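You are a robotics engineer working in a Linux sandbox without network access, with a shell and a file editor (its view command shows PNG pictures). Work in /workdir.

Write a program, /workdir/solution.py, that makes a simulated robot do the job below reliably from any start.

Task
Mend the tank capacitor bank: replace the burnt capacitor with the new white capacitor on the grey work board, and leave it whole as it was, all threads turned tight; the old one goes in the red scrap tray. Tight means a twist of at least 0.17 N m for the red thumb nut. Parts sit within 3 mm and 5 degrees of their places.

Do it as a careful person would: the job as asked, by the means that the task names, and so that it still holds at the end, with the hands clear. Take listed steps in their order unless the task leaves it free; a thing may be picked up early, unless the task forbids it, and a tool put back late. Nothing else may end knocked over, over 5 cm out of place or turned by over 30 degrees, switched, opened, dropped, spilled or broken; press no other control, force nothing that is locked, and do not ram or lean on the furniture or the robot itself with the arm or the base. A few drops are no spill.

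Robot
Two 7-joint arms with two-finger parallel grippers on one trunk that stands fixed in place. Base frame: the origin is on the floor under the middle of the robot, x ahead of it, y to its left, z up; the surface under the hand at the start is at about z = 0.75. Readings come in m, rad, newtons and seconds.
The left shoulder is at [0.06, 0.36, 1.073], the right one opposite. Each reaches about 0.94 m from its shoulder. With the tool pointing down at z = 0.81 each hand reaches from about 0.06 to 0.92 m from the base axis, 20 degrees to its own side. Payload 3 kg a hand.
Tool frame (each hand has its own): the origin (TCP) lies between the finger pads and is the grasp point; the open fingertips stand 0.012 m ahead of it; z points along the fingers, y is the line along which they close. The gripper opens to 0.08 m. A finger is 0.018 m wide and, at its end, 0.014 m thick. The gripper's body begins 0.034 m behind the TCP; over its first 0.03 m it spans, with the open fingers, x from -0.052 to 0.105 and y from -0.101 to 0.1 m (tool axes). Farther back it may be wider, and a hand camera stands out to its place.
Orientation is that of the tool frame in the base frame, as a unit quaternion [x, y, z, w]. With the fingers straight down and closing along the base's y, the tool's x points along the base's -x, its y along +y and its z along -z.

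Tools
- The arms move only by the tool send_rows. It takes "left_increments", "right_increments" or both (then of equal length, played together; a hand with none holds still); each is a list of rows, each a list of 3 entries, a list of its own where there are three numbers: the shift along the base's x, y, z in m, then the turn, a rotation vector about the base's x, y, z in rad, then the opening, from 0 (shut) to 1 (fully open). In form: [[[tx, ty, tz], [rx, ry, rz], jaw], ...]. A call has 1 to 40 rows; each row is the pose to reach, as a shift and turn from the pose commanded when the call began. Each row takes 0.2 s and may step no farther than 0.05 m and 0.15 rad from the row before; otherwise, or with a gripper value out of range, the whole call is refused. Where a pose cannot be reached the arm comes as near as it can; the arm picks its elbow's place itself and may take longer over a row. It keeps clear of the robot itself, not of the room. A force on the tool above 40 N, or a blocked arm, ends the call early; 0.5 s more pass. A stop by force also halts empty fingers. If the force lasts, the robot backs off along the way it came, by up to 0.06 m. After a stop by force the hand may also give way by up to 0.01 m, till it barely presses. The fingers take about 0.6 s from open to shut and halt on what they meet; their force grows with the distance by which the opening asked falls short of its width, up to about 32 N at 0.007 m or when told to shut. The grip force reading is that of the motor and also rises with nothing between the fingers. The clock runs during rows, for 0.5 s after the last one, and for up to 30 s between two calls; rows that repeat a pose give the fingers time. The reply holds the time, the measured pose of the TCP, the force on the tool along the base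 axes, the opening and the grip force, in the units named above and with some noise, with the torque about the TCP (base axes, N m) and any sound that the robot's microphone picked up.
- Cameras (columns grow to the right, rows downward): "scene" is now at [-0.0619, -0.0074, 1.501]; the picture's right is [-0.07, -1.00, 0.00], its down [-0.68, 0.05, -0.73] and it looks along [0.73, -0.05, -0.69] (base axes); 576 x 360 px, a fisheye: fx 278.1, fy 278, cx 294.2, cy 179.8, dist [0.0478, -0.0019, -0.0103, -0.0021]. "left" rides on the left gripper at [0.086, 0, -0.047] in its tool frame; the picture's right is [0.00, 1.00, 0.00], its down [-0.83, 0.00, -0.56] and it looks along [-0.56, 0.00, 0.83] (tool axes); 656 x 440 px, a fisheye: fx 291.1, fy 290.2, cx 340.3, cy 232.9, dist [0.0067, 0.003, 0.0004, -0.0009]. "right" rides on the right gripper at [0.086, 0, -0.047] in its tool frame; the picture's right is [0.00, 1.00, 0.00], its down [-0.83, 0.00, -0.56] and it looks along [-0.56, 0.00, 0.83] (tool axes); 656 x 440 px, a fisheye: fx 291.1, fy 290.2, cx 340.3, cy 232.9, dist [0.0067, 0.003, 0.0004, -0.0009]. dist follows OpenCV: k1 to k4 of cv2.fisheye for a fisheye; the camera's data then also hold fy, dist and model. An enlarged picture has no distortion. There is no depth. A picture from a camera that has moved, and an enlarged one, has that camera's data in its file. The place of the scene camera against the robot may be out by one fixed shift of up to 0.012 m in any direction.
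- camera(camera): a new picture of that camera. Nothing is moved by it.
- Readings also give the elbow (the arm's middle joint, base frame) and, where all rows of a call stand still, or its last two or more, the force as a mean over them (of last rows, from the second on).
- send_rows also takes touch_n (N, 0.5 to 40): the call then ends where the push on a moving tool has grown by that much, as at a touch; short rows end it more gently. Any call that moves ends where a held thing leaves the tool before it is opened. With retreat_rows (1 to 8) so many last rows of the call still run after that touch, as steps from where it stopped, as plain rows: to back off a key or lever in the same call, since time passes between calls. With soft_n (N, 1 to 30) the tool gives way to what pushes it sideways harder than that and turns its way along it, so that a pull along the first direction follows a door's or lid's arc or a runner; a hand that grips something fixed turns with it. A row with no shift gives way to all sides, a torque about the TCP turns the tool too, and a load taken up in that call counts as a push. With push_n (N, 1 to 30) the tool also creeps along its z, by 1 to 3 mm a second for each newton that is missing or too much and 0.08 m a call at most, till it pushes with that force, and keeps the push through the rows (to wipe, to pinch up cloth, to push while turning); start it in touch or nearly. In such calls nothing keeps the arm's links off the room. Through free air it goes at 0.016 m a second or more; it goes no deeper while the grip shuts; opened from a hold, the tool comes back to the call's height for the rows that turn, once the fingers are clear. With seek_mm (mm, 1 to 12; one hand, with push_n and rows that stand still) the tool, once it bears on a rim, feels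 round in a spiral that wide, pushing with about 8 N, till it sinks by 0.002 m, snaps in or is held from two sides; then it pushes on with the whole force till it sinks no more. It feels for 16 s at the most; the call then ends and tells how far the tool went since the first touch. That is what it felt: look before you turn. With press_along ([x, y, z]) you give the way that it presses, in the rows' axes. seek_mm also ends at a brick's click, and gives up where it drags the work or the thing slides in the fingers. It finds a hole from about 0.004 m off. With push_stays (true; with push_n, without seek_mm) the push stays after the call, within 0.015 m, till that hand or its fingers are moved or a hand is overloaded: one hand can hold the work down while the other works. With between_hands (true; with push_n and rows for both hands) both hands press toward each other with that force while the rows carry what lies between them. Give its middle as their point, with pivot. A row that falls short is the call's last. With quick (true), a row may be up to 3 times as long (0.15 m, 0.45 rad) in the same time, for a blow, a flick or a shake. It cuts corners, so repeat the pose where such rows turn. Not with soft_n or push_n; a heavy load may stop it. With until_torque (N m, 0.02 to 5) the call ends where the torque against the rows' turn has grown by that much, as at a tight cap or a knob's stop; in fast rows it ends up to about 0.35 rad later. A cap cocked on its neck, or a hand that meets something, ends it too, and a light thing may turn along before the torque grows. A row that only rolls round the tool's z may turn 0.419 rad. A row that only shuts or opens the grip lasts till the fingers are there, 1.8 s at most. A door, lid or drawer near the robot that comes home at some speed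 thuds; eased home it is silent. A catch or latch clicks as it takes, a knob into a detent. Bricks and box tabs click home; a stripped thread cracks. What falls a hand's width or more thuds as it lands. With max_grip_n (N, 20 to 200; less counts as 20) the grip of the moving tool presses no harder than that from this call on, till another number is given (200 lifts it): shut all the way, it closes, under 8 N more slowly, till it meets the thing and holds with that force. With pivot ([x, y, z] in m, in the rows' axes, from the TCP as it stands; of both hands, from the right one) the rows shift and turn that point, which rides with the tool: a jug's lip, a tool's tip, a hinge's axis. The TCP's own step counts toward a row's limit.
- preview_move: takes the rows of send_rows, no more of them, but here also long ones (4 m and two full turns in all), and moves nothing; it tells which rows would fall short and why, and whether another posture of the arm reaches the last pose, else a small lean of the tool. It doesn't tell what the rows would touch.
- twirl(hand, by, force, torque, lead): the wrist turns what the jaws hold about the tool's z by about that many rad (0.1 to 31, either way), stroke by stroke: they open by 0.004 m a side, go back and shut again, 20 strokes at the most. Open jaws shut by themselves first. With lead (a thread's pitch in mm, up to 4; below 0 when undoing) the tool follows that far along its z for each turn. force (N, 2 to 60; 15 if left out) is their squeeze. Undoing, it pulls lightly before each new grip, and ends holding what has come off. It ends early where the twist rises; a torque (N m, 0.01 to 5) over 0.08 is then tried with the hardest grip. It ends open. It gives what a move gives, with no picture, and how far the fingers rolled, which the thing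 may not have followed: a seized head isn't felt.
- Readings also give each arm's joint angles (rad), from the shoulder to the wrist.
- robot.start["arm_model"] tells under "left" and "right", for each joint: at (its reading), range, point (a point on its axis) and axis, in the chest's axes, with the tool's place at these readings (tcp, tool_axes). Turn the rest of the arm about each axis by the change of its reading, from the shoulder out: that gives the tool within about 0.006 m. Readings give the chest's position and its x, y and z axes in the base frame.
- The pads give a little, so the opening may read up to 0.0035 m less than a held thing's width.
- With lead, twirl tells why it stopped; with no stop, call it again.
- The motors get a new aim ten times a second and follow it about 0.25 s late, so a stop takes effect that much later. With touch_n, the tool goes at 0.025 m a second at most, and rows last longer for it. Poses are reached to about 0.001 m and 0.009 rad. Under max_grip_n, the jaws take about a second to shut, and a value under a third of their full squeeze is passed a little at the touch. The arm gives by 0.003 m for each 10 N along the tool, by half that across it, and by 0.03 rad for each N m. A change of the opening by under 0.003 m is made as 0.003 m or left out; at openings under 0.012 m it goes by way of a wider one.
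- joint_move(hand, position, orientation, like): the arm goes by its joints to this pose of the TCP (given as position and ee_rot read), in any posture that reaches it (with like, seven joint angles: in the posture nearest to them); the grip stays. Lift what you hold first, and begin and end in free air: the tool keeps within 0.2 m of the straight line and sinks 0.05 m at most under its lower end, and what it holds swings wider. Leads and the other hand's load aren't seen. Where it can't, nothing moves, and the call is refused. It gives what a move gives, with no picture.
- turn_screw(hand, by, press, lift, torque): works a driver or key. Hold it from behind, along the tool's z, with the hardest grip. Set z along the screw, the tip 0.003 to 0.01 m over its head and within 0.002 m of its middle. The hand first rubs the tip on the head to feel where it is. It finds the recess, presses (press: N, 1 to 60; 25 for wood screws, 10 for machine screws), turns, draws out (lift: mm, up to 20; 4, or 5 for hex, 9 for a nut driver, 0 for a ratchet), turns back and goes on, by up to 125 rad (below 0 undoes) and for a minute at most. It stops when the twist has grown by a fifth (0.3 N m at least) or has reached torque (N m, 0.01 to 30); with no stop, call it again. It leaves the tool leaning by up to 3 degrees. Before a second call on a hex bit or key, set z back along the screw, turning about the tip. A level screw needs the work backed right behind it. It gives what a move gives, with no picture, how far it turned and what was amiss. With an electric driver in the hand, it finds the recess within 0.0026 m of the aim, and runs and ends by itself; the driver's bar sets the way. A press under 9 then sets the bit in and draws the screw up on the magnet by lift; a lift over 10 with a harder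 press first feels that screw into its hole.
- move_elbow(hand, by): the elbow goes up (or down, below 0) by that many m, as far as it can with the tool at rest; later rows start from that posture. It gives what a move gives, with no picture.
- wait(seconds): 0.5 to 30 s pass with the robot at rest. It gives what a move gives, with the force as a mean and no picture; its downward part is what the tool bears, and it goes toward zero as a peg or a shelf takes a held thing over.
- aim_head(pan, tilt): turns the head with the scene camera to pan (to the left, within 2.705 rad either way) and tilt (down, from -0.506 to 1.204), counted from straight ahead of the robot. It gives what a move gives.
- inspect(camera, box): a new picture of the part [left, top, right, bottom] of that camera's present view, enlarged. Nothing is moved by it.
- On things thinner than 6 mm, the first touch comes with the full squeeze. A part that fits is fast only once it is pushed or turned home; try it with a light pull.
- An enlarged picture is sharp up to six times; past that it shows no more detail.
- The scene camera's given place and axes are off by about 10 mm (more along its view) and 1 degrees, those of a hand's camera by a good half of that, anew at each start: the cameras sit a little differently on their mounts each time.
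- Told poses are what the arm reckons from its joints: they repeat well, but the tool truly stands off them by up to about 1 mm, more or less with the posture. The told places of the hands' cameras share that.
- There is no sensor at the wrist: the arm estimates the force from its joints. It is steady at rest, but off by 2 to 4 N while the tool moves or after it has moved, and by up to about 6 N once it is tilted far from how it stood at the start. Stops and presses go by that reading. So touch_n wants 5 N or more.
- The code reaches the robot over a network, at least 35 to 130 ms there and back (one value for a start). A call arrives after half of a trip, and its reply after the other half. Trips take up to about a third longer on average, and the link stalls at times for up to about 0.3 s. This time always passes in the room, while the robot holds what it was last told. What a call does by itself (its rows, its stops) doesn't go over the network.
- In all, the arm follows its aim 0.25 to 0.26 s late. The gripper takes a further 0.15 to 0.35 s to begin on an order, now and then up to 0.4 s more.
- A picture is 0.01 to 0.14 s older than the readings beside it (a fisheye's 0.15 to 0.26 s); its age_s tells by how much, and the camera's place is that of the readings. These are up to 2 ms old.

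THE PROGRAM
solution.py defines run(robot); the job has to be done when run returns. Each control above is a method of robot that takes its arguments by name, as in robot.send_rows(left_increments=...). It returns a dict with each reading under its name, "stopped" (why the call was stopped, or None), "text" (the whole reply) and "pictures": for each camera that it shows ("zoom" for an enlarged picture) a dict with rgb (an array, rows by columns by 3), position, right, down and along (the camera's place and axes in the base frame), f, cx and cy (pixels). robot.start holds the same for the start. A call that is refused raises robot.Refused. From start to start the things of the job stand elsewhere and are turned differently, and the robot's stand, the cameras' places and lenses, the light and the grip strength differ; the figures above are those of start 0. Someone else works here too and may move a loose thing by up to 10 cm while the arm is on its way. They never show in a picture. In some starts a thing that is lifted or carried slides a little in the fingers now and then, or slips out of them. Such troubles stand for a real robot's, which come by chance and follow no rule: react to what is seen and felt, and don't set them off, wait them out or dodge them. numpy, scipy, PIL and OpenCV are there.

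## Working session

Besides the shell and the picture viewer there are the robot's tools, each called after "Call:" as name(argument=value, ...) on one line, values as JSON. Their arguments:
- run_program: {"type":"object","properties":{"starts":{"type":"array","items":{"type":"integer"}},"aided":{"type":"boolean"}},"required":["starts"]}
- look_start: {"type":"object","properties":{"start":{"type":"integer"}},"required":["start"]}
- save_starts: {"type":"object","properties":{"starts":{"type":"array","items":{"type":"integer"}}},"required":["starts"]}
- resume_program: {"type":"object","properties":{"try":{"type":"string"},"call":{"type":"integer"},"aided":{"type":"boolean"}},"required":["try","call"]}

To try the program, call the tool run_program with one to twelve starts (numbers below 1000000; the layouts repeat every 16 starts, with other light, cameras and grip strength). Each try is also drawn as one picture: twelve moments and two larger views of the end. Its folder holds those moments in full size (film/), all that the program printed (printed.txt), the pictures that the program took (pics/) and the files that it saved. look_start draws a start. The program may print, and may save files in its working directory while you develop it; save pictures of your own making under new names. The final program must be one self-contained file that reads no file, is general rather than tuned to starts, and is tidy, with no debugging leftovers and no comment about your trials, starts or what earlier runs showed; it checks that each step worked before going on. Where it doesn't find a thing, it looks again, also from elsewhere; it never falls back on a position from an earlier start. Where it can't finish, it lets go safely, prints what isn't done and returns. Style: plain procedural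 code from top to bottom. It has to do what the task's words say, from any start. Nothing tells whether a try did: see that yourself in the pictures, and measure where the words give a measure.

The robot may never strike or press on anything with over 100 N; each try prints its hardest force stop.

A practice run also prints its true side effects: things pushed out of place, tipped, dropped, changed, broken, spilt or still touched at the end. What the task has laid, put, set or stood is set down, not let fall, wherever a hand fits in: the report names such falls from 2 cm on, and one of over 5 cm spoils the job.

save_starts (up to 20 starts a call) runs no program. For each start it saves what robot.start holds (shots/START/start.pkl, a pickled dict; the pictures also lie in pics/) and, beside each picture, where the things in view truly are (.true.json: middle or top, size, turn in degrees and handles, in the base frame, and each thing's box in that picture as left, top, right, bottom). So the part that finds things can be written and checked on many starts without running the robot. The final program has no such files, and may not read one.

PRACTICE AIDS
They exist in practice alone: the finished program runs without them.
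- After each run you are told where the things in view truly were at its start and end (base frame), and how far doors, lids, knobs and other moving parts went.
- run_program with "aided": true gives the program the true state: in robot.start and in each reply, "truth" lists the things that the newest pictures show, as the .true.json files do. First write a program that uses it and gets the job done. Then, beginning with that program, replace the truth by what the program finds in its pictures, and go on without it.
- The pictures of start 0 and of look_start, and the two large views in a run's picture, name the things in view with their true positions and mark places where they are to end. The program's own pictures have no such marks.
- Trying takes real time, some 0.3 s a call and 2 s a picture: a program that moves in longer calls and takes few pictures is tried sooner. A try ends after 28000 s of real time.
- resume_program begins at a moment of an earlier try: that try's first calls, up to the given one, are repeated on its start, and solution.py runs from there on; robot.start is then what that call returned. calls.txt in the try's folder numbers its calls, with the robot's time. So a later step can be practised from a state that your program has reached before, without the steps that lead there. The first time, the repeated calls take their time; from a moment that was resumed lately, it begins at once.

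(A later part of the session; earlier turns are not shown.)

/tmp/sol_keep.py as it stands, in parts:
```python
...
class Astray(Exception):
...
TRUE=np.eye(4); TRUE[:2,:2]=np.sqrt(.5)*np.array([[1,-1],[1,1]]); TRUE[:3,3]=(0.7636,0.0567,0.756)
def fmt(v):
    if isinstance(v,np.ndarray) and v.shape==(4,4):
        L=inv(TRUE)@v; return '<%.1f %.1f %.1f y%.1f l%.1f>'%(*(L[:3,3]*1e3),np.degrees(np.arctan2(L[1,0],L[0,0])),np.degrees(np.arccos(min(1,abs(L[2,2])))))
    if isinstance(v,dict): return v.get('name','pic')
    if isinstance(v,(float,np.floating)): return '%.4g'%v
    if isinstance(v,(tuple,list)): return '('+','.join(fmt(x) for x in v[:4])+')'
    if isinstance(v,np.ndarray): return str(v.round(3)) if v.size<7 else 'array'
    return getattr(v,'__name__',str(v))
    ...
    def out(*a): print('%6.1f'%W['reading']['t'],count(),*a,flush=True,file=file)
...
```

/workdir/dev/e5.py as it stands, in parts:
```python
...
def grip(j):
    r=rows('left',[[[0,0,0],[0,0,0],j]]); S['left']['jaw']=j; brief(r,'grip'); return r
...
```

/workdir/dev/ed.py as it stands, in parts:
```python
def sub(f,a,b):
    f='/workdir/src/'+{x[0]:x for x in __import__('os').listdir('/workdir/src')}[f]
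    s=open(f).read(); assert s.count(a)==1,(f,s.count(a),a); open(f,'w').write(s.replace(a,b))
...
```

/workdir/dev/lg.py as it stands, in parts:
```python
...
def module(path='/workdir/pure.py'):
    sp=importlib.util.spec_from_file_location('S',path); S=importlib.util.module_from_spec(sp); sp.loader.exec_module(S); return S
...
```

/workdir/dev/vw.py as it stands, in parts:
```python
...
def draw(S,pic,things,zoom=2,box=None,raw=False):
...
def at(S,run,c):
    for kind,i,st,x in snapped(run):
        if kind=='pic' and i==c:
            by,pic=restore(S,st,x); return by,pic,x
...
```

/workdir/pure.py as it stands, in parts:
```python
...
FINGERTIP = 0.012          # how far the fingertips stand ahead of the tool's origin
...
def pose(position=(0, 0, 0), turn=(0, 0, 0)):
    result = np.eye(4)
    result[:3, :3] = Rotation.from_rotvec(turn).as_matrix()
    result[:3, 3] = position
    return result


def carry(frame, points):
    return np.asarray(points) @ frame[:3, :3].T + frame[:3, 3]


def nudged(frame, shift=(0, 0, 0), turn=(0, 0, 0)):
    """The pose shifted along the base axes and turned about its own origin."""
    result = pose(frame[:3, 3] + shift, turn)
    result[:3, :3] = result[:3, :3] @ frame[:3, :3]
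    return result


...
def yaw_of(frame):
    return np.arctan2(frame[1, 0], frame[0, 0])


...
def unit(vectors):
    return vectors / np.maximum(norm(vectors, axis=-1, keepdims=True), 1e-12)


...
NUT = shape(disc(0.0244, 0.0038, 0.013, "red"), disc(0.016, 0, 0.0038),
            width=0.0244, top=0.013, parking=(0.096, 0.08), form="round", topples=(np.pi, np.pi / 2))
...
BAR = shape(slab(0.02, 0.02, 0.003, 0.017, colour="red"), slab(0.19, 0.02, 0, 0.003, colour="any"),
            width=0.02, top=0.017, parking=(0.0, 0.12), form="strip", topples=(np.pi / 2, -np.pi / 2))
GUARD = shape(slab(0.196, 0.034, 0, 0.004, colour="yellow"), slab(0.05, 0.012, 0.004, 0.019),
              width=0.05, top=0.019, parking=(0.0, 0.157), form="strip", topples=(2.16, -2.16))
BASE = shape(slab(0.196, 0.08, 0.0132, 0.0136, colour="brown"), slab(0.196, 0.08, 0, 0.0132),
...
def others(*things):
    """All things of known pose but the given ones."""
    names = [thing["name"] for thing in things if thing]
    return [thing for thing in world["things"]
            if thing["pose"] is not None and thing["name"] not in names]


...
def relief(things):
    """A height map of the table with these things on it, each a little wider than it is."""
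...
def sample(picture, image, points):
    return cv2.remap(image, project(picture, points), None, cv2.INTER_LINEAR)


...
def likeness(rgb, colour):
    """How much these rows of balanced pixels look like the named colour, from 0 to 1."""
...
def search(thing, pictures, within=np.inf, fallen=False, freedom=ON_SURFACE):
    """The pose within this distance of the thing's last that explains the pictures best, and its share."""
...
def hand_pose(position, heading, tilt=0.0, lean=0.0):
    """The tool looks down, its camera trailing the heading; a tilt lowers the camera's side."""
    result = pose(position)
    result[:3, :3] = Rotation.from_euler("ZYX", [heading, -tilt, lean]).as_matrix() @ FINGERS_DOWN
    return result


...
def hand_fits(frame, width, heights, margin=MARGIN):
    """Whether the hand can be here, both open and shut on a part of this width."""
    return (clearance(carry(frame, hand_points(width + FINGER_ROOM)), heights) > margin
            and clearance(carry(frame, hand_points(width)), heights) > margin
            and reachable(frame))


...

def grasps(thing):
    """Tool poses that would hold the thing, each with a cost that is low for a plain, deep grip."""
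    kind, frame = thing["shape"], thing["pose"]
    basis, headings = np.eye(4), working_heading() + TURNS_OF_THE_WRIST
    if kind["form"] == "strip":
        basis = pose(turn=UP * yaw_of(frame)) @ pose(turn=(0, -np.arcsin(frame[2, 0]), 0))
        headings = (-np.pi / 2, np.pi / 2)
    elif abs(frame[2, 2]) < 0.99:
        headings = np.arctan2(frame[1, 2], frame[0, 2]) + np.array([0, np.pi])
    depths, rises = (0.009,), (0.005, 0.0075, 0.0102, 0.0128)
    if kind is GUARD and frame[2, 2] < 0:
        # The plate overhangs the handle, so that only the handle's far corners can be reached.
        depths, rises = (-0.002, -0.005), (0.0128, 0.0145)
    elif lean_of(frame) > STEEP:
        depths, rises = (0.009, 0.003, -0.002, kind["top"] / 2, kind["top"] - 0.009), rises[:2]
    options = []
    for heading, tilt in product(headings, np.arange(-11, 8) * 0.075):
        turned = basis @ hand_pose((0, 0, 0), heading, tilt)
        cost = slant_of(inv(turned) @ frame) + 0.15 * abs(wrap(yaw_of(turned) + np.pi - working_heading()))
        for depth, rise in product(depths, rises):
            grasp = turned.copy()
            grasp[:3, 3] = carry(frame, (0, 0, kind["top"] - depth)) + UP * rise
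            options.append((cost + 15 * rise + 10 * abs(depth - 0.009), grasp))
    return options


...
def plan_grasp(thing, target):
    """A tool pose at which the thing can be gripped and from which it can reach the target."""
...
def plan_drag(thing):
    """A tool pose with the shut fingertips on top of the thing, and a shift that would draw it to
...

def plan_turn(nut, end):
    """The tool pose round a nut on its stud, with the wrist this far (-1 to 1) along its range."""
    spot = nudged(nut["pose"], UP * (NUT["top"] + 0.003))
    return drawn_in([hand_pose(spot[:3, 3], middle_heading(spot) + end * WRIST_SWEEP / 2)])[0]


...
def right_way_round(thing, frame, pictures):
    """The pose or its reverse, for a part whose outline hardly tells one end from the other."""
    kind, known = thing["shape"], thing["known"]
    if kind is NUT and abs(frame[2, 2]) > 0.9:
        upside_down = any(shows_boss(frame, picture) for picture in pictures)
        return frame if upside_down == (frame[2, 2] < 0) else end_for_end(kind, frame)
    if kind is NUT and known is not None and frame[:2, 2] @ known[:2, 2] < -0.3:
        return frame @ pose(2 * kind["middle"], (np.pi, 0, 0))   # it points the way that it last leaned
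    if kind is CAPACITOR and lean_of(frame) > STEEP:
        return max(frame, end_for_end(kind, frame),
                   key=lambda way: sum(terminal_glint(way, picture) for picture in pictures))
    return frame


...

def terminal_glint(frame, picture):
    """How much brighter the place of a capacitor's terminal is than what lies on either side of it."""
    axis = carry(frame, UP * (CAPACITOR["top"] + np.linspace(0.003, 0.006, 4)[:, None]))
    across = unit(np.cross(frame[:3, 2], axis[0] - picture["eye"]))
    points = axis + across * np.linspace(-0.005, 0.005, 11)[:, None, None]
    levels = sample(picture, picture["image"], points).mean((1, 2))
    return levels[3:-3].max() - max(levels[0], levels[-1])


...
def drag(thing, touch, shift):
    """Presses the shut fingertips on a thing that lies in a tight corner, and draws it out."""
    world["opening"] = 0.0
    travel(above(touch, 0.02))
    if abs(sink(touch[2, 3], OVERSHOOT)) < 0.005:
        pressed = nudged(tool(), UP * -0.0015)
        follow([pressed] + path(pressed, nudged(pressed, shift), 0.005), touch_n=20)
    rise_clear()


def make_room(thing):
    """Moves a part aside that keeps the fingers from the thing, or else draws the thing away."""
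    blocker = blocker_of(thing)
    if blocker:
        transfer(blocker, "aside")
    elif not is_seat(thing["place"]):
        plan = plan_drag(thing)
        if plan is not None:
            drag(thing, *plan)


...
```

View /workdir/m1.png

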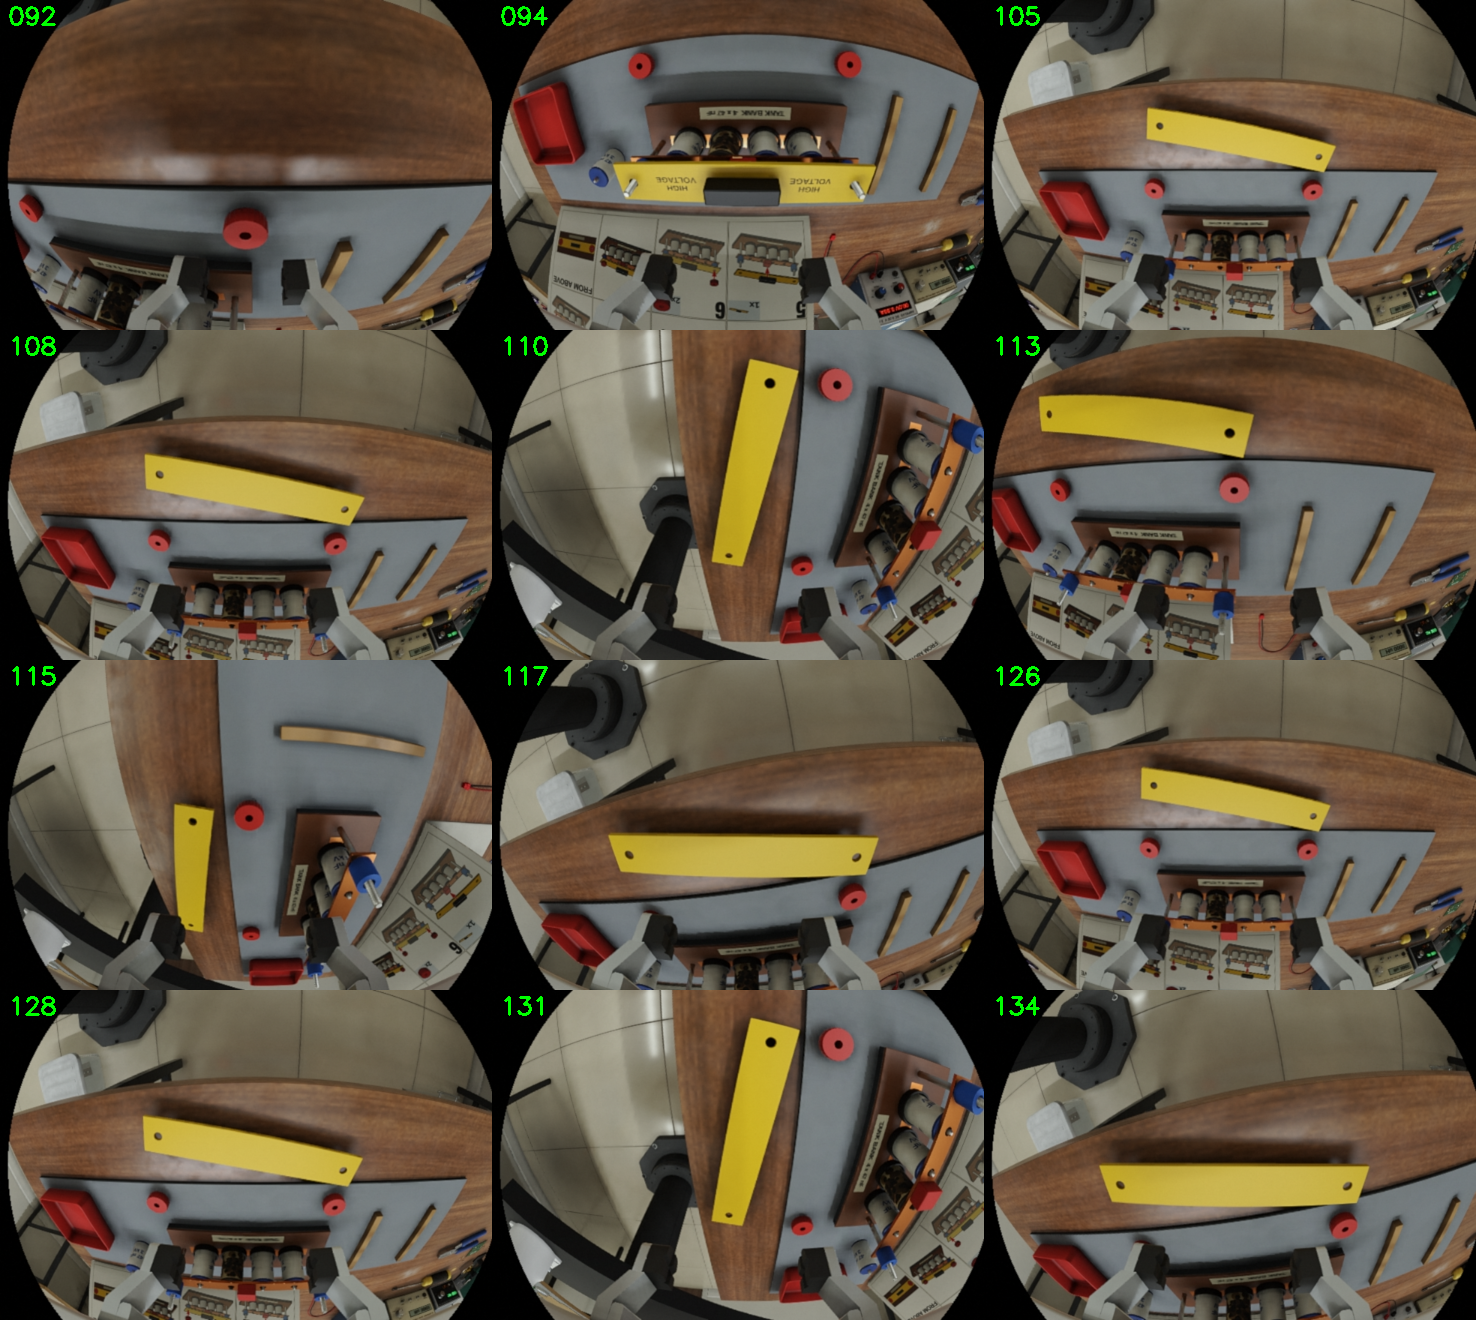

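```bash
cd /workdir && sed -n 260,330p src/a_model.py; cat src/b_see.py
```

```text
def set_bank(base_pose):
    world["base"]["pose"] = base_pose
    for thing in seated():
        thing["pose"] = seat_pose(thing["place"])


def others(*things):
    """All things of known pose but the given ones."""
    names = [thing["name"] for thing in things if thing]
    return [thing for thing in world["things"]
            if thing["pose"] is not None and thing["name"] not in names]


def depth_in(points, thing):
    """How deep the deepest of these points lies inside the thing; below 0 if they keep clear of it."""
    kind = thing["shape"]
    outside = carry(inv(thing["pose"]), points) @ kind["normals"].T - kind["offsets"]
    return -np.maximum.reduceat(outside, kind["firsts"], axis=1).min()


def is_free(points, things):
    """Whether these points could be those of a part: none deep in the table or in one of the things."""
    depths = [depth_in(points, thing) for thing in things if not thing["doubtful"]]
    return max([world["table"] - points[:, 2].min(), *depths]) < 0.004


def neighbours(thing):
    """The loose parts so near the thing that they may be in the hand's way, the nearest first."""
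    bulk = carry(thing["pose"], thing["shape"]["bulk"])
    loose = [other for other in others(thing, world["tray"]) if other["place"] == "loose"]
    gaps = [-depth_in(bulk, other) for other in loose]
    return [loose[k] for k in np.argsort(gaps) if gaps[k] < 0.11]


def relief(things):
    """A height map of the table with these things on it, each a little wider than it is."""
    heights = np.full(MAP_CELLS, world["table"], np.float32)
    solids = [carry(thing["pose"], solid["corners"])
              for thing in things for solid in thing["shape"]["filled"]]
    for corners in sorted(solids, key=lambda corners: corners[:, 2].max()):
        cells = np.rint((corners[:, :2] - MAP_CORNER) * 1000).astype(np.int32)
        cv2.fillConvexPoly(heights, cv2.convexHull(cells), float(corners[:, 2].max()))
    return widened(heights, 1)


def widened(heights, millimetres):
    return cv2.dilate(heights, cv2.getStructuringElement(cv2.MORPH_ELLIPSE, (2 * millimetres + 1,) * 2))


def floor_under(points, heights):
    cells = np.rint((points[..., :2] - MAP_CORNER) * 1000).astype(int)
    return heights[cells[..., 1].clip(0, MAP_CELLS[0] - 1), cells[..., 0].clip(0, MAP_CELLS[1] - 1)]


def clearance(points, heights):
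    return (points[:, 2] - floor_under(points, heights)).min()


# ---------------------------------------------------------------- seeing

def prepared(picture, hand=None):
    """A picture with balanced colours; one of the left hand's has that hand's pose with it."""
    picture = dict(picture, hand=hand, image=(picture["rgb"] * world["gain"]).astype(np.float32))
    correct_camera(picture)
    return picture


def correct_camera(picture):
    """Sets the camera's place and axes, allowing for how it really sits on the hand."""
    turn = picture["hand"]["pose"][:3, :3] if picture["hand"] else np.zeros((3, 3))
    told = np.array([picture["right"], picture["down"], picture["along"]]).T
    picture["eye"] = picture["position"] + turn @ world["mount"][:3]
    picture["axes"] = Rotation.from_rotvec(turn @ world["mount"][3:]).as_matrix() @ told


def take_picture():
    opening = round(world["reading"]["left_opening"] * 1000)
    picture = world["robot"].camera(camera="left")["pictures"]["left"]
    return prepared(picture, dict(pose=tool(), shape=fingers(opening)))


def project(picture, points):
    """The pixels at which the fisheye lens shows these points."""
    x, y, z = np.moveaxis((points - picture["eye"]) @ picture["axes"], -1, 0)
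    radius = np.maximum(np.hypot(x, y), 1e-9)
    angle = np.arctan2(radius, z)
    scale = angle * np.polyval([*picture["dist"][::-1], 1], angle ** 2) / radius
    return np.stack([picture["cx"] + picture["f"] * x * scale,
                     picture["cy"] + picture["fy"] * y * scale], -1).astype(np.float32)


def sample(picture, image, points):
    return cv2.remap(image, project(picture, points), None, cv2.INTER_LINEAR)


def in_view(picture, points):
    """Which points lie within the picture, within the lens's circle and clear of the gripper's body."""
    rows, columns = picture["image"].shape[:2]
    pixels = project(picture, points)
    rays = unit(points - picture["eye"])
    inside = (pixels > 4).all(-1) & (pixels < (columns - 5, rows - 5)).all(-1)
    inside &= rays @ picture["axes"][:, 2] > np.cos(1.08)
    if picture["hand"]:
        inside &= rays @ picture["hand"]["pose"][:3, 2] > np.cos(1.22)
    return inside


def unhidden(picture, points, things):
    """Which points are in view with none of these things, and no finger, in front of them."""
    free = in_view(picture, points)
    nearly_there = 1 - 0.003 / norm(points - picture["eye"], axis=1, keepdims=True)
    for thing in things + ([picture["hand"]] if picture["hand"] else []):
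        kind, frame = thing["shape"], inv(thing["pose"])
        eye = carry(frame, picture["eye"])
        slopes = (carry(frame, points) - eye) @ kind["normals"].T + 1e-12
        crossings = (kind["offsets"] - kind["normals"] @ eye) / slopes
        enter = np.maximum.reduceat(np.where(slopes < 0, crossings, 0), kind["firsts"], axis=1)
        leave = np.minimum.reduceat(np.where(slopes > 0, crossings, 1), kind["firsts"], axis=1)
        free &= ~(enter < np.minimum(leave, nearly_there)).any(1)
    return free


def likeness(rgb, colour):
    """How much these rows of balanced pixels look like the named colour, from 0 to 1."""
    red, green, blue = np.moveaxis(rgb, -1, 0)
    level = rgb.max(-1)
    saturation = (level - rgb.min(-1)) / (level + 0.03)
    if colour == "grey":
        return ramp(saturation, 0.2, 0.1) * ramp(level, 0.2, 0.3)
    if colour == "scorched":
        # Soot is less neutral than a shadow on the board, and paler than one on wood unless lit by red.
        soot = ramp(level, 0.32, 0.24) * ramp(saturation - 0.5 * level, -0.045, 0.025)
        lit_red = cv2.dilate(likeness(rgb, "red") * ramp(level, 0.3, 0.4), np.ones((1, 61), np.uint8))
        lit_red *= ramp(red - 2.5 * green, 0.05, 0.0)
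        soot *= np.maximum(ramp(saturation, 0.47, 0.37), lit_red)
        return np.maximum(soot, likeness(rgb, "tan") * ramp(saturation, 0.68, 0.58))
    if colour == "blue":
        # The glossy caps turn pale where they mirror a lamp.
        saturation = saturation * (1 + 1.7 * ramp(level, 0.47, 0.57))
    hue = np.degrees(np.arctan2(1.732 * (green - blue), 2 * red - green - blue))
    middle, span, pale, full = HUES[colour]
    return ramp(np.abs(hue - middle), span + 5, span - 2) * ramp(saturation, pale, full)


def outline(solid, frame, eye):
    """Points on a solid's silhouette as seen from the eye, with the outward direction at each."""
    sights = solid["points"] - carry(inv(frame), eye)
    facing = (solid["faces"] * sights[:, None]).sum(-1) < 0
    rim = facing[:, 0] != facing[:, 1]
    outward = unit(np.cross(solid["ways"][rim], sights[rim]))
    outward *= np.sign((outward * solid["faces"][rim].sum(1)).sum(1, keepdims=True))
    return carry(frame, solid["points"][rim]), outward @ frame[:3, :3].T


def edge_offsets(picture, points, outward, colour, reach):
    """How far outward of each point the colour ends in the picture; NaN where no edge is in reach."""
    blur = 4
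    step = norm(points - picture["eye"], axis=1) / picture["f"] / 2
    count = int(reach / np.median(step)) + blur + 2
    offsets = np.arange(-count, count + 1) * step[:, None]
    rgb = sample(picture, picture["image"], points[:, None] + outward[:, None] * offsets[..., None])
    offsets = offsets[:, blur:-blur]
    tint = rgb if colour in ("any", "scorched") else rgb - rgb.mean(-1, keepdims=True)
    score = np.sqrt(norm(tint[:, :-2 * blur] - tint[:, 2 * blur:], axis=-1))
    score *= 1 - 0.5 * (offsets / offsets[:, -1:]) ** 2
    if colour == "any":
        score *= 0.5
    else:
        like = likeness(rgb, colour)
        score *= like[:, :-2 * blur] * (1.15 - like[:, 2 * blur:])
    each, best = np.arange(len(points)), score.argmax(1)
    across = tint[each[:, None], best[:, None] + np.arange(2 * blur + 1)]
    jump = across[:, :1] - across[:, -1:]
    inner = ((across - across[:, -1:]) * jump).sum(-1) / np.maximum((jump ** 2).sum(-1), 1e-9)
    found = offsets[each, best] + (inner.clip(0, 1).sum(1) - 0.5 - blur) * step
    weakest = 0.09 if colour == "brown" else 0.15
    return np.where(score[each, best] > weakest, found, np.nan)


def edge_equations(group, pictures, reach, about):
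    """Relates the edges found to small moves of the group and of the camera on the hand.

    Also gives the share of the visible outline that lies on an edge, or None if little shows.
    """
    rows, shares = [np.zeros((0, 13))], []
    centre, axes, things = about[:3, 3], about[:3, :3], others(*group) + group
    for picture, thing in product(pictures, group):
        matches = []
        for solid in thing["shape"]["marks"]:
            points, outward = outline(solid, thing["pose"], picture["eye"])
            free = unhidden(picture, points + 0.0007 * outward, things)
            if free.sum() <= len(free) / 4:
                if matches:
                    continue
                break
            points, outward = points[free], outward[free]
            found = edge_offsets(picture, points, outward, solid["colour"], reach)
            rays, turn = points - picture["eye"], picture["hand"]["pose"][:3, :3]
            matches.append(np.mean(np.abs(found) < thing["shape"]["slop"] + 0.002 * norm(rays, axis=1)))
            row = np.c_[outward @ axes, np.cross(points - centre, outward) @ axes,
                        -outward @ turn, -np.cross(rays, outward) @ turn, found]
            rows.append(row[np.isfinite(found)] * (0.5 if solid["colour"] == "any" else 1))
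        if matches:
            shares.append(matches[0] * (0.6 + 0.4 * np.mean(matches[1:] or matches)))
    rows = np.vstack(rows)
    return rows[:, :12], rows[:, 12], np.mean(shares) if shares else None


def fit(group, pictures, freedom, reach=0.004, about=None, camera_play=np.zeros(6)):
    """Moves a rigid group of things until its outlines lie on the edges in the pictures.

    freedom holds the expected shifts and turns, along the base axes or those of the frame about;
    with camera_play the camera's seat on the hand is tuned as well. Returns the first thing's pose
    and the share of the outline that was found, which is None if the group is out of sight.
    """
    if about is None:
        about = pose(carry(group[0]["pose"], group[0]["shape"]["middle"]))
    stiffness = (0.0003 / np.maximum(np.r_[freedom, camera_play], 1e-8)) ** 2
    moved = np.r_[np.zeros(6), world["mount"] * (np.array(camera_play) > 0)]
    finest = 1.25 * group[0]["shape"]["slop"]
    spans = np.geomspace(reach, finest, 2 + int(2 * np.log2(max(reach / finest, 1))))
    for span in [*spans, finest]:
        rows, offsets, share = edge_equations(group, pictures, span, about)
        change = np.zeros(12)
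        for _ in range(5):
            weighted = rows.T / (1 + ((offsets - rows @ change) / (span / 4)) ** 2)
            change = np.linalg.solve(weighted @ rows + np.diag(stiffness),
                                     weighted @ offsets - stiffness * moved)
        moved += change
        motion = about @ pose(change[:3], change[3:6]) @ inv(about)
        about = nudged(about, about[:3, :3] @ change[:3])
        group = [dict(thing, pose=motion @ thing["pose"]) for thing in group]
        if np.any(camera_play):
            world["mount"] = moved[6:].copy()
            for picture in pictures:
                correct_camera(picture)
    return group[0]["pose"], share


def is_seen(share):
    return share is not None and share >= SEEN


def patches(picture, thing, height):
    """Patches of the thing's colour that no other thing explains, taken to lie this far above
    whatever is beneath them. Each is its middle, its length and its direction."""
    mark, known, cell = thing["shape"]["marks"][0], others(thing), 0.002
    mask = cv2.GaussianBlur(likeness(picture["image"], mark["colour"]), (0, 0), 1.0)
    for other in known:
        for solid in other["shape"]["marks"]:
            corners = carry(other["pose"], solid["corners"])
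            if solid["colour"] == mark["colour"] and in_view(picture, corners).any():
                hull = cv2.convexHull(np.rint(project(picture, corners)).astype(np.int32))
                cv2.fillConvexPoly(mask, hull, 0)
                cv2.polylines(mask, [hull], True, 0, 5)
    xs, ys = np.meshgrid(np.arange(0.3, 1.1, cell), np.arange(-0.5, 0.6, cell))
    ground = np.dstack([xs, ys])
    points = np.dstack([ground, floor_under(ground, relief(known)) + height])
    shown = (sample(picture, mask, points) > 0.5) & in_view(picture, points)
    if world["board"]["pose"] is not None:
        on_board = carry(inv(world["board"]["pose"]), points)[..., :2]
        shown &= ((on_board > WORK_AREA[0]) & (on_board < WORK_AREA[1])).all(-1)
    thickness, width, length = sorted(np.ptp(mark["corners"], axis=0))
    shown = cv2.morphologyEx(shown.astype(np.uint8), cv2.MORPH_CLOSE, np.ones((3, 3), np.uint8))
    if thickness > 0.024:
        # So bulky a thing can spare the narrow fringes that shadows add to its patch.
        shown = cv2.morphologyEx(shown, cv2.MORPH_OPEN, np.ones((5, 5), np.uint8))
    count, labels, sizes, _ = cv2.connectedComponentsWithStats(shown)
    misfit = np.abs(np.log(sizes[:, cv2.CC_STAT_AREA] * cell ** 2 / (width * length)))
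    found = []
    for label in sorted(range(1, count), key=misfit.__getitem__):
        patch = points[labels == label]
        middle = np.r_[patch[:, :2].mean(0), np.median(patch[:, 2])]
        if misfit[label] > 2.3 or len(found) == 6:
            break
        if unhidden(picture, middle[None], known)[0]:
            way = np.linalg.eigh(np.cov(patch[:, :2].T))[1][:, 1]
            found.append((middle, np.ptp(patch[:, :2] @ way), np.arctan2(way[1], way[0])))
    return found


def likely_poses(picture, thing, leans):
    """Poses in which the thing, leaning in one of these ways, would account for a patch of its colour."""
    kind, middle = thing["shape"], thing["shape"]["middle"]
    yaw = 0 if thing["pose"] is None else yaw_of(thing["pose"])
    for lean in leans:
        leaning = pose(turn=(lean, 0, 0))
        height = carry(leaning, middle)[2] - carry(leaning, kind["bulk"])[:, 2].min()
        spins = {"strip": sorted(np.arange(-15, 16) * 0.1, key=abs), "box": np.arange(6) * np.pi / 12,
                 "round": np.arange(12) * np.pi / 6 if 0 < lean < np.pi else [0]}[kind["form"]]
        for (centre, _, _), spin in product(patches(picture, thing, height), spins):
            turned = nudged(leaning, turn=UP * (yaw + spin))
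            yield nudged(turned, centre - carry(turned, middle))


def search(thing, pictures, within=np.inf, fallen=False, freedom=ON_SURFACE):
    """The pose within this distance of the thing's last that explains the pictures best, and its share."""
    kind, last, best, best_share = thing["shape"], thing["pose"], None, 0.0
    leans = (0, *kind["topples"]) if fallen else (0,)
    for guess in chain(*[likely_poses(picture, thing, leans) for picture in pictures]):
        if last is None or norm(carry(guess, kind["middle"]) - carry(last, kind["middle"])) < within:
            found, share = fit([dict(thing, pose=guess)], pictures, freedom, reach=0.009)
            if kind["form"] == "strip" and found[:3, 0] @ last[:3, 0] < 0:
                found = found @ pose(turn=UP * np.pi)   # it looks alike from both ends: take the lesser turn
            bulk = carry(found, kind["bulk"])
            share = (share or 0) * np.sqrt(max(in_view(picture, bulk).mean() for picture in pictures))
            if share > best_share and is_free(bulk, others(thing)):
                best, best_share = found, share
            if best_share > 0.9 and not fallen:
                break
    return best, best_share
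```

```bash
cd /workdir && sed -n 56,200p src/c_move.py; cat dev/resume.py; cat dev/lg.py; cat dev/rec.py; cat dev/dropper.py; cat build.py
```

```text
def row(shift=(0, 0, 0), turn=(0, 0, 0)):
    return [[float(x) for x in shift], [float(x) for x in turn], world["opening"] / FULL_OPENING]


def send(rows, **options):
    """Plays rows on the left arm and tells whether they ran to their end."""
    reading = world["reading"] = world["robot"].send_rows(left_increments=rows, **options)
    held = world["held"]
    if held:
        held["pose"] = tool() @ held["grip"]
        if reading["left_opening"] < held["shape"]["width"] - 0.005:
            world["held"] = None
            raise Astray("it slipped out of the fingers")
    return not reading["stopped"]


def follow(poses, **options):
    """Moves through the poses and tells whether it got to the last."""
    start = tool()
    for first in range(0, len(poses), 22):
        part = poses[first:first + 22]
        if not send([row(p[:3, 3] - start[:3, 3], turn_between(start, p)) for p in part], **options):
            return False
        start = part[-1]
    return True


def feel_along(height, force=7):
    """Goes straight up or down to this height and tells whether a touch stopped it sooner."""
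    return not follow(path(tool(), at_height(tool(), height), 0.003), touch_n=force)


def set_fingers(opening):
    world["opening"] = float(opening)
    send([row()])


def roll(opening, rise, angle):
    """Sets the fingers, then the height, then turns the downward hand anticlockwise from above."""
    world["opening"] = float(opening)
    count = int(abs(angle) / 0.4) + 1
    send([row()] + [row(UP * rise, UP * angle * k / count) for k in range(count + 1)])


def hand_points(opening):
    return np.vstack([HAND_BODY, fingers(round(opening * 1000))["bulk"]])


def free_height(poses):
    """The lowest height of the tool at which the hand and its load touch nothing at these poses."""
    held = world["held"]
    points = hand_points(world["reading"]["left_opening"])
    if held:
        points = np.vstack([points, carry(held["grip"], held["shape"]["bulk"])])
    heights = relief(others(held))
    return max(frame[2, 3] - clearance(carry(frame, points), heights) for frame in poses)


def above(goal, gap, lowest=0.0):
    return at_height(goal, max(free_height([goal]) + gap, goal[2, 3] + gap, lowest))


def travel(goal):
    """Goes to a pose in free air, over everything on the way, and comes to rest there."""
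    for _ in range(3):
        start = tool()
        level = free_height([start, goal] + drawn_in(path(start, goal, 0.01, 0.06))) + 0.013
        if distance(at_height(start, goal[2, 3]), goal) < 0.004 and norm(turn_between(start, goal)) < 0.04:
            level = 0.0
        corners = [at_height(end, max(level, end[2, 3])) for end in (start, goal)]
        poses = []
        for begin, end in zip([start] + corners, corners + [goal]):
            if distance(begin, end) > 0.001 or norm(turn_between(begin, end)) > 0.01:
                poses += drawn_in(path(begin, end, 0.035) + [end])
        arrived = follow((poses or [goal]) + [goal])
        if arrived and distance(tool(), goal) < 0.003 and norm(turn_between(tool(), goal)) < 0.03:
            return
        if not arrived:
            feel_along(tool()[2, 3] + 0.03, force=15)
    raise Unfinished("the hand cannot get to where it is needed")


def go_over(spot, height, aside=0.0):
    """Brings the tool this high above the table and as nearly over the spot as the arm can."""
    offset = np.r_[spot[:2], world["table"]] - LEFT_SHOULDER
    for share in np.linspace(1, 0.6, 21):
        view = hand_pose(LEFT_SHOULDER + offset * (share, share, 1), working_heading() + aside)
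        view = above(view, 0.02, world["table"] + height)
        if reachable(view):
            travel(view)
            return


def rest_right_arm():
    shift = RIGHT_HAND_REST - tool("right")[:3, 3]
    count = int(norm(shift) / 0.045) + 1
    world["reading"] = world["robot"].send_rows(
        right_increments=[[(shift * (k + 1) / count).tolist(), [0, 0, 0], 1.0] for k in range(count)])


"""resume.py RUN CALL 'code': solution.py that restores the model as it was at that picture, then runs the code (by = things by name)"""
from vw import *
import base64,subprocess,textwrap
run,c,code=sys.argv[1],int(sys.argv[2]),sys.argv[3]
st=[e[2] for e in snapped(run) if e[0]=='pic' and e[1]==c][0]; st=dict(st,reading=None)
open('/tmp/resume_tail.py','w').write('''import pickle as _p, base64 as _b
def mend(to_do):
    st=_p.loads(_b.b64decode(%r)); st['reading']=world['reading']; world.update(st)
    for t in world['things']: t['shape']=globals()[t['shape']]; t.setdefault('toppled',False); t.setdefault('doubtful',False); t.setdefault('known',None)
    by={t['name']:t for t in world['things']}; world.update(held=by.get(st['held']),base=by['bank'],board=by['work board'],tray=by['scrap tray'])
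%s
'''%(base64.b64encode(pickle.dumps(st)).decode(),textwrap.indent(code,'    ')))
subprocess.run('cd /workdir; python3 build.py dev/tracer.py /tmp/resume_tail.py dev/rec.py',shell=True)
import pickle,cv2,numpy as np,importlib.util,sys,os
def load(path,n=None):
    out=[]
    with open(f'/workdir/runs/{path}/log.pkl','rb') as f:
        while n is None or len(out)<=n:
            try: out.append(pickle.load(f))
            except EOFError: break
    return out
def unpack(r):
    r=dict(r); r['pictures']={k:dict(p,rgb=cv2.imdecode(p['rgb'],1)) for k,p in (r.get('pictures') or {}).items()}; return r
def module(path='/workdir/pure.py'):
    sp=importlib.util.spec_from_file_location('S',path); S=importlib.util.module_from_spec(sp); sp.loader.exec_module(S); return S
class End(Exception): pass
class Replay:
    """gives the recorded replies in order, whatever is asked (of the same kind)"""
    class Refused(Exception): pass
    def __init__(s,log,stop=None): s.log=log; s.n=0; s.start=unpack(log[0][2]); s.stop=stop or len(log)-1
    def __getattr__(s,name):
        def g(**k):
            if s.n>=s.stop: raise End('end')
            if s.log[s.n+1][0]!=name: raise End('call %d is %s, asked %s'%(s.n+1,s.log[s.n+1][0],name))
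            s.n+=1; return unpack(s.log[s.n][2])
        return g
sys.path.insert(0,'/workdir/dev')
from tracer import fmt,TRUE,attach
import pickle as _pk, time as _tm, traceback as _tb
class _G:
    def __getattr__(s,n):
        if n in globals(): return globals()[n]
        raise AttributeError(n)
    def __setattr__(s,n,v): globals()[n]=v
def _pack(r):
    r=dict(r); r['pictures']={k:dict(p,rgb=cv2.imencode('.png',np.ascontiguousarray(p['rgb']))[1]) for k,p in (r.get('pictures') or {}).items()}; return r
class _Rec:
    def __init__(s,robot):
        s.robot=robot; s.start=robot.start; s.Refused=robot.Refused; s.f=open('log.pkl','wb'); _pk.dump(('start',{},_pack(robot.start)),s.f); s.n=0
    def __getattr__(s,name):
        f=getattr(s.robot,name)
        def g(**k):
            s.n+=1
            try: r=f(**k)
            except s.Refused as e:
                _pk.dump((name,k,dict(refused=str(e))),s.f); s.f.flush(); raise
            _pk.dump((name,k,_pack(r)),s.f); s.f.flush(); return r
        return g
_run=run
def run(robot):
    R=_Rec(robot); f=open('trace.txt','w')
    attach(_G(),2,f,lambda:R.n)
    try: _run(R)
    except Exception: print(_tb.format_exc()[-900:])
    print('t',world['reading']['t'],'cpu',round(_tm.process_time()))
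_rng=np.random.default_rng(); _lift=lift; _send=send; _due={}
def lift(thing):
    _lift(thing)
    _due.clear()
    if not thing['toppled'] and _rng.random()<dict(nut=.2,sleeve=.08,burnt=.12,new=.15,guard=.22,bus=.12)[thing['name'].split()[0]]: _due.update(rows=int(_rng.integers(1,11)))
_done={}
def send(rows,**options):
    if _due and world['held'] and not options:
        k=_due['rows']
        if k>len(rows): _due['rows']-=len(rows)
        else:
            _due.clear(); h=world['held']; o=(h['shape']['width']+0.008)/FULL_OPENING
            k=max(k-1,0); rows=[[r[0],r[1],r[2] if i<k else o] for i,r in enumerate(rows[:k+2])]
            world['reading']=world['robot'].send_rows(left_increments=rows)
            print('DROP',h['name'],'t',world['reading']['t'])
            return _send([row(UP*0.0)])
    return _send(rows,**options)
import sys,glob
src=''.join(open(f).read().rstrip('\n')+'\n\n\n' for f in sorted(glob.glob('/workdir/src/[a-z]_*.py'))).rstrip('\n')+'\n'
open('/workdir/pure.py','w').write(src)
if len(sys.argv)>1:
    tail=''.join('\n\n'+open(f).read() for f in sys.argv[1:] if f!='pure')
    open('/workdir/solution.py','w').write(src+tail)
print(len(src.split('\n')),'lines')
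```

```bash
cd /workdir && cp solution.py dev/final_033.py && cat dev/ed.py && python3 - <<'E'
exec(open('/workdir/dev/ed.py').read())
sub('a','''            width=0.02, top=0.017, parking=(0.0, 0.12), form="strip", topples=(np.pi / 2, -np.pi / 2))''',
'''            width=0.02, top=0.017, parking=(0.0, 0.12), form="strip", topples=(np.pi / 2, -np.pi / 2, np.pi))''')
sub('a','''topples=(2.16, -2.16))''','''topples=(2.16, -2.16, np.pi))''')
sub('d','''def grasps(thing):
    """Tool poses that would hold the thing, each with a cost that is low for a plain, deep grip."""
''','''def stands_on_handle(thing):
    return thing["shape"]["form"] == "strip" and thing["pose"][2, 2] < -0.9


def grasps(thing):
    """Tool poses that would hold the thing, each with a cost that is low for a plain, deep grip."""
    if stands_on_handle(thing):
        return []
''')
sub('d','''def plan_turn(nut, end):''','''def plan_tip(thing):
    """A tool pose with the shut fingertips on the edge of a strip that stands on its handle, and a
    shift that would tip it over, by choice to where it can be gripped; None if there is none."""
    kind, frame, heights, plans = thing["shape"], thing["pose"], relief(others(thing)), []
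    _, across, up = kind["bulk"].T
    edge, foot = across.max() - 0.0045, across[up > kind["top"] / 2].max()
    for side, heading in product((1, -1), (-np.pi / 2, np.pi / 2)):
        hinge = frame @ pose((0, side * foot, kind["top"]))
        falling, fallen = (hinge @ pose(turn=(side * angle, 0, 0)) @ inv(hinge) @ frame
                           for angle in (0.8, np.pi - kind["topples"][0]))
        shift = carry(falling, (0, side * edge, 0)) - carry(frame, (0, side * edge, 0))
        touch = hand_pose(carry(frame, (0, side * (edge + 0.009), -FINGERTIP)), yaw_of(frame) + heading)
        if hand_fits(touch, 0, heights) and hand_fits(nudged(touch, shift), 0, heights):
            plans.append((plan_grasp(dict(thing, pose=fallen), "parked") is None, touch, shift))
    return min(plans, key=lambda plan: plan[0])[1:] if plans else None


def plan_turn(nut, end):''')
sub('f','''    """Presses the shut fingertips on a thing that lies in a tight corner, and draws it out."""''',
'''    """Presses the shut fingertips on a thing that cannot be gripped as it lies, and draws them along."""''')
sub('f','''    """Moves a part aside that keeps the fingers from the thing, or else draws the thing away."""''',
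'''    """Moves a part aside that keeps the fingers from the thing, or else tips it over or draws it away."""''')
sub('f','''        plan = plan_drag(thing)''','''        plan = plan_tip(thing) if stands_on_handle(thing) else plan_drag(thing)''')
sub('e','''    if kind is NUT and known is not None and frame[:2, 2] @ known[:2, 2] < -0.3:
        return frame @ pose(2 * kind["middle"], (np.pi, 0, 0))   # it points the way that it last leaned
''','''    if kind is NUT and known is not None and frame[:2, 2] @ known[:2, 2] < -0.3:
        return turned_over(kind, frame)   # it points the way that it last leaned
    if kind is GUARD and any(lacks_handle(frame, picture) for picture in pictures):
        return turned_over(kind, frame)
''')
sub('e','''def terminal_glint(frame, picture):''','''def turned_over(kind, frame):
    return frame @ pose(2 * kind["middle"], (np.pi, 0, 0))


def lacks_handle(frame, picture):
    """Whether the guard shows plain yellow where this pose would have its dark handle in view."""
    handle = carry(frame, [(x, 0, 0.004) for x in (-0.015, 0, 0.015)])
    facing = unit(picture["eye"] - handle[1]) @ frame[:3, 2] > 0.3
    return facing and likeness(sample(picture, picture["image"], handle[None]), "yellow").min() > 0.5


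def terminal_glint(frame, picture):''')
E
python3 build.py; awk 'length>110' pure.py; tail -25 runs/032_start36/trace.txt | cut -c1-170; grep -n "bus bar" runs/032_start36/trace.txt | head -20 | cut -c1-170
```

```text
def sub(f,a,b):
    f='/workdir/src/'+{x[0]:x for x in __import__('os').listdir('/workdir/src')}[f]
    s=open(f).read(); assert s.count(a)==1,(f,s.count(a),a); open(f,'w').write(s.replace(a,b))
def func(f,name,new):
    import re
    f='/workdir/src/'+{x[0]:x for x in __import__('os').listdir('/workdir/src')}[f]
    s=open(f).read(); m=re.search(r'^def %s\(.*?(?=^def |^# ---|^@|\Z)'%name,s,re.S|re.M); assert m,name
    open(f,'w').write(s[:m.start()]+(new.strip('\n')+'\n\n\n' if new.strip() else '')+s[m.end():])
1587 lines
 237.6 97    aim plan_release sleeve 1 parked 0.016 = <-31.6 119.6 13.8 y105.0 l0.2> 
 241.7 99    sink 0.7698 0.008 = 8.244e-05 F[0.8, 1.1, 2.7]
 244.2 102 > transfer sleeve 2 parked
 247.3 104    track_bank = 1 <0.8 -0.2 0.4 y0.1 l0.0> 1
 247.3 104    aim plan_grasp sleeve 2 parked 0.05 = <84.8 -0.0 82.6 y90.0 l0.0> 
 256.4 108    lift sleeve 2 = None grip [-0.2  0.  18.4]
 260.0 110    track_load = None grip [-0.2  0.  17.6]
 260.0 110    aim plan_release sleeve 2 parked 0.016 = <-79.7 120.0 12.0 y90.0 l0.1> 
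 263.8 112    sink 0.768 0.008 = 0.0007313 F[0.5, -0.6, 2.4]
 266.2 115 > transfer bus bar parked
 269.2 117    track_bank = 1 <0.8 -0.2 0.4 y-0.1 l0.0> 1
 269.2 117    aim plan_grasp bus bar parked 0.05 = <0.8 -0.2 81.2 y89.9 l0.0> 
 278.2 121    lift bus bar = None grip [-0.3 -0.  20.9]
 284.4 126 > find bus bar
 287.6 128    search bus bar (pic) = (<-48.8 51.0 0.4 y0.8 l0.0>,0.2162) 
 306.9 132    search bus bar (pic) = (<-55.3 33.7 0.4 y2.1 l0.0>,0.2536) 
 322.1 138    search bus bar (pic) = (<-92.9 37.7 0.4 y-5.3 l0.0>,0.5715) 
 330.8 140    track_bank = 0.7086 <0.8 -0.1 0.4 y0.1 l0.0> 0.7086
 334.7 142    track_bank = 1 <1.1 -0.2 0.4 y-0.1 l0.0> 1
 334.7 142    search bus bar (pic,pic) 0.06 = (<-49.9 51.4 0.4 y-90.1 l0.0>,0.1011) 
 334.7 142    search bus bar (pic,pic) 0.06 = (<-42.7 47.4 -2.9 y72.4 l22.8>,0.104) 
 334.7 142    examine bus bar <-92.9 37.7 0.4 y-5.3 l0.0> = False None loose
 351.4 144    search bus bar (pic) = (<-95.9 38.4 0.4 y-5.3 l0.0>,0.3572) 
 357.8 146    search bus bar (pic) = (<-90.5 36.8 0.4 y-73.6 l0.0>,0.3721) 
 357.8 146 > withdraw
56: 266.2 115 > transfer bus bar parked
58: 269.2 117    aim plan_grasp bus bar parked 0.05 = <0.8 -0.2 81.2 y89.9 l0.0> 
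59: 278.2 121    lift bus bar = None grip [-0.3 -0.  20.9]
60: 284.4 126 > find bus bar
61: 287.6 128    search bus bar (pic) = (<-48.8 51.0 0.4 y0.8 l0.0>,0.2162) 
62: 306.9 132    search bus bar (pic) = (<-55.3 33.7 0.4 y2.1 l0.0>,0.2536) 
63: 322.1 138    search bus bar (pic) = (<-92.9 37.7 0.4 y-5.3 l0.0>,0.5715) 
66: 334.7 142    search bus bar (pic,pic) 0.06 = (<-49.9 51.4 0.4 y-90.1 l0.0>,0.1011) 
67: 334.7 142    search bus bar (pic,pic) 0.06 = (<-42.7 47.4 -2.9 y72.4 l22.8>,0.104) 
68: 334.7 142    examine bus bar <-92.9 37.7 0.4 y-5.3 l0.0> = False None loose
69: 351.4 144    search bus bar (pic) = (<-95.9 38.4 0.4 y-5.3 l0.0>,0.3572) 
70: 357.8 146    search bus bar (pic) = (<-90.5 36.8 0.4 y-73.6 l0.0>,0.3721) 
```

```bash
cd /workdir && cat > dev/t102.py <<'E'
from vw import *
import time
S=module(); S.arm_agrees=lambda f:True
tiles=[]
for c in (128,132,138,140,142,144):
    by,pic,x=at(S,'032_start36',c); b=by['bus bar']
    T=x['truth']; T=T['things'] if isinstance(T,dict) else T
    t=time.time(); g,sh=S.search(dict(b,pose=TRUE),[pic],fallen=True)
    print(c,fmt(g) if g is not None else None,round(sh,2),round(time.time()-t,1),[(t['centre'],t['yaw'],t.get('tilt')) for t in T if 'bus' in t['name']])
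    tiles.append(draw(S,pic,[dict(b,pose=g)] if g is not None else [],zoom=1))
cv2.imwrite('/workdir/m.png',np.vstack([np.hstack(tiles[i:i+2]) for i in (0,2,4)]))
E
cd dev && python3 t102.py
```

```text
128 <-114.0 77.1 17.4 y-84.6 l0.0> 0.3 7.9 [([0.656, 0.031, 0.764], -134.0, 180)]
132 <-55.4 33.7 0.4 y2.1 l0.0> 0.25 3.0 [([0.656, 0.031, 0.764], -134.0, 180)]
138 <-92.9 37.8 0.4 y-5.4 l0.0> 0.57 2.6 [([0.656, 0.031, 0.764], -134.0, 180)]
140 <-50.2 51.4 0.4 y-89.0 l0.0> 0.13 3.1 [([0.656, 0.031, 0.764], -134.0, 180)]
142 None 0.0 0.2 [([0.656, 0.031, 0.764], -134.0, 180)]
144 <-90.0 52.0 17.4 y-39.5 l0.0> 0.52 2.9 [([0.656, 0.031, 0.764], -134.0, 180)]
```

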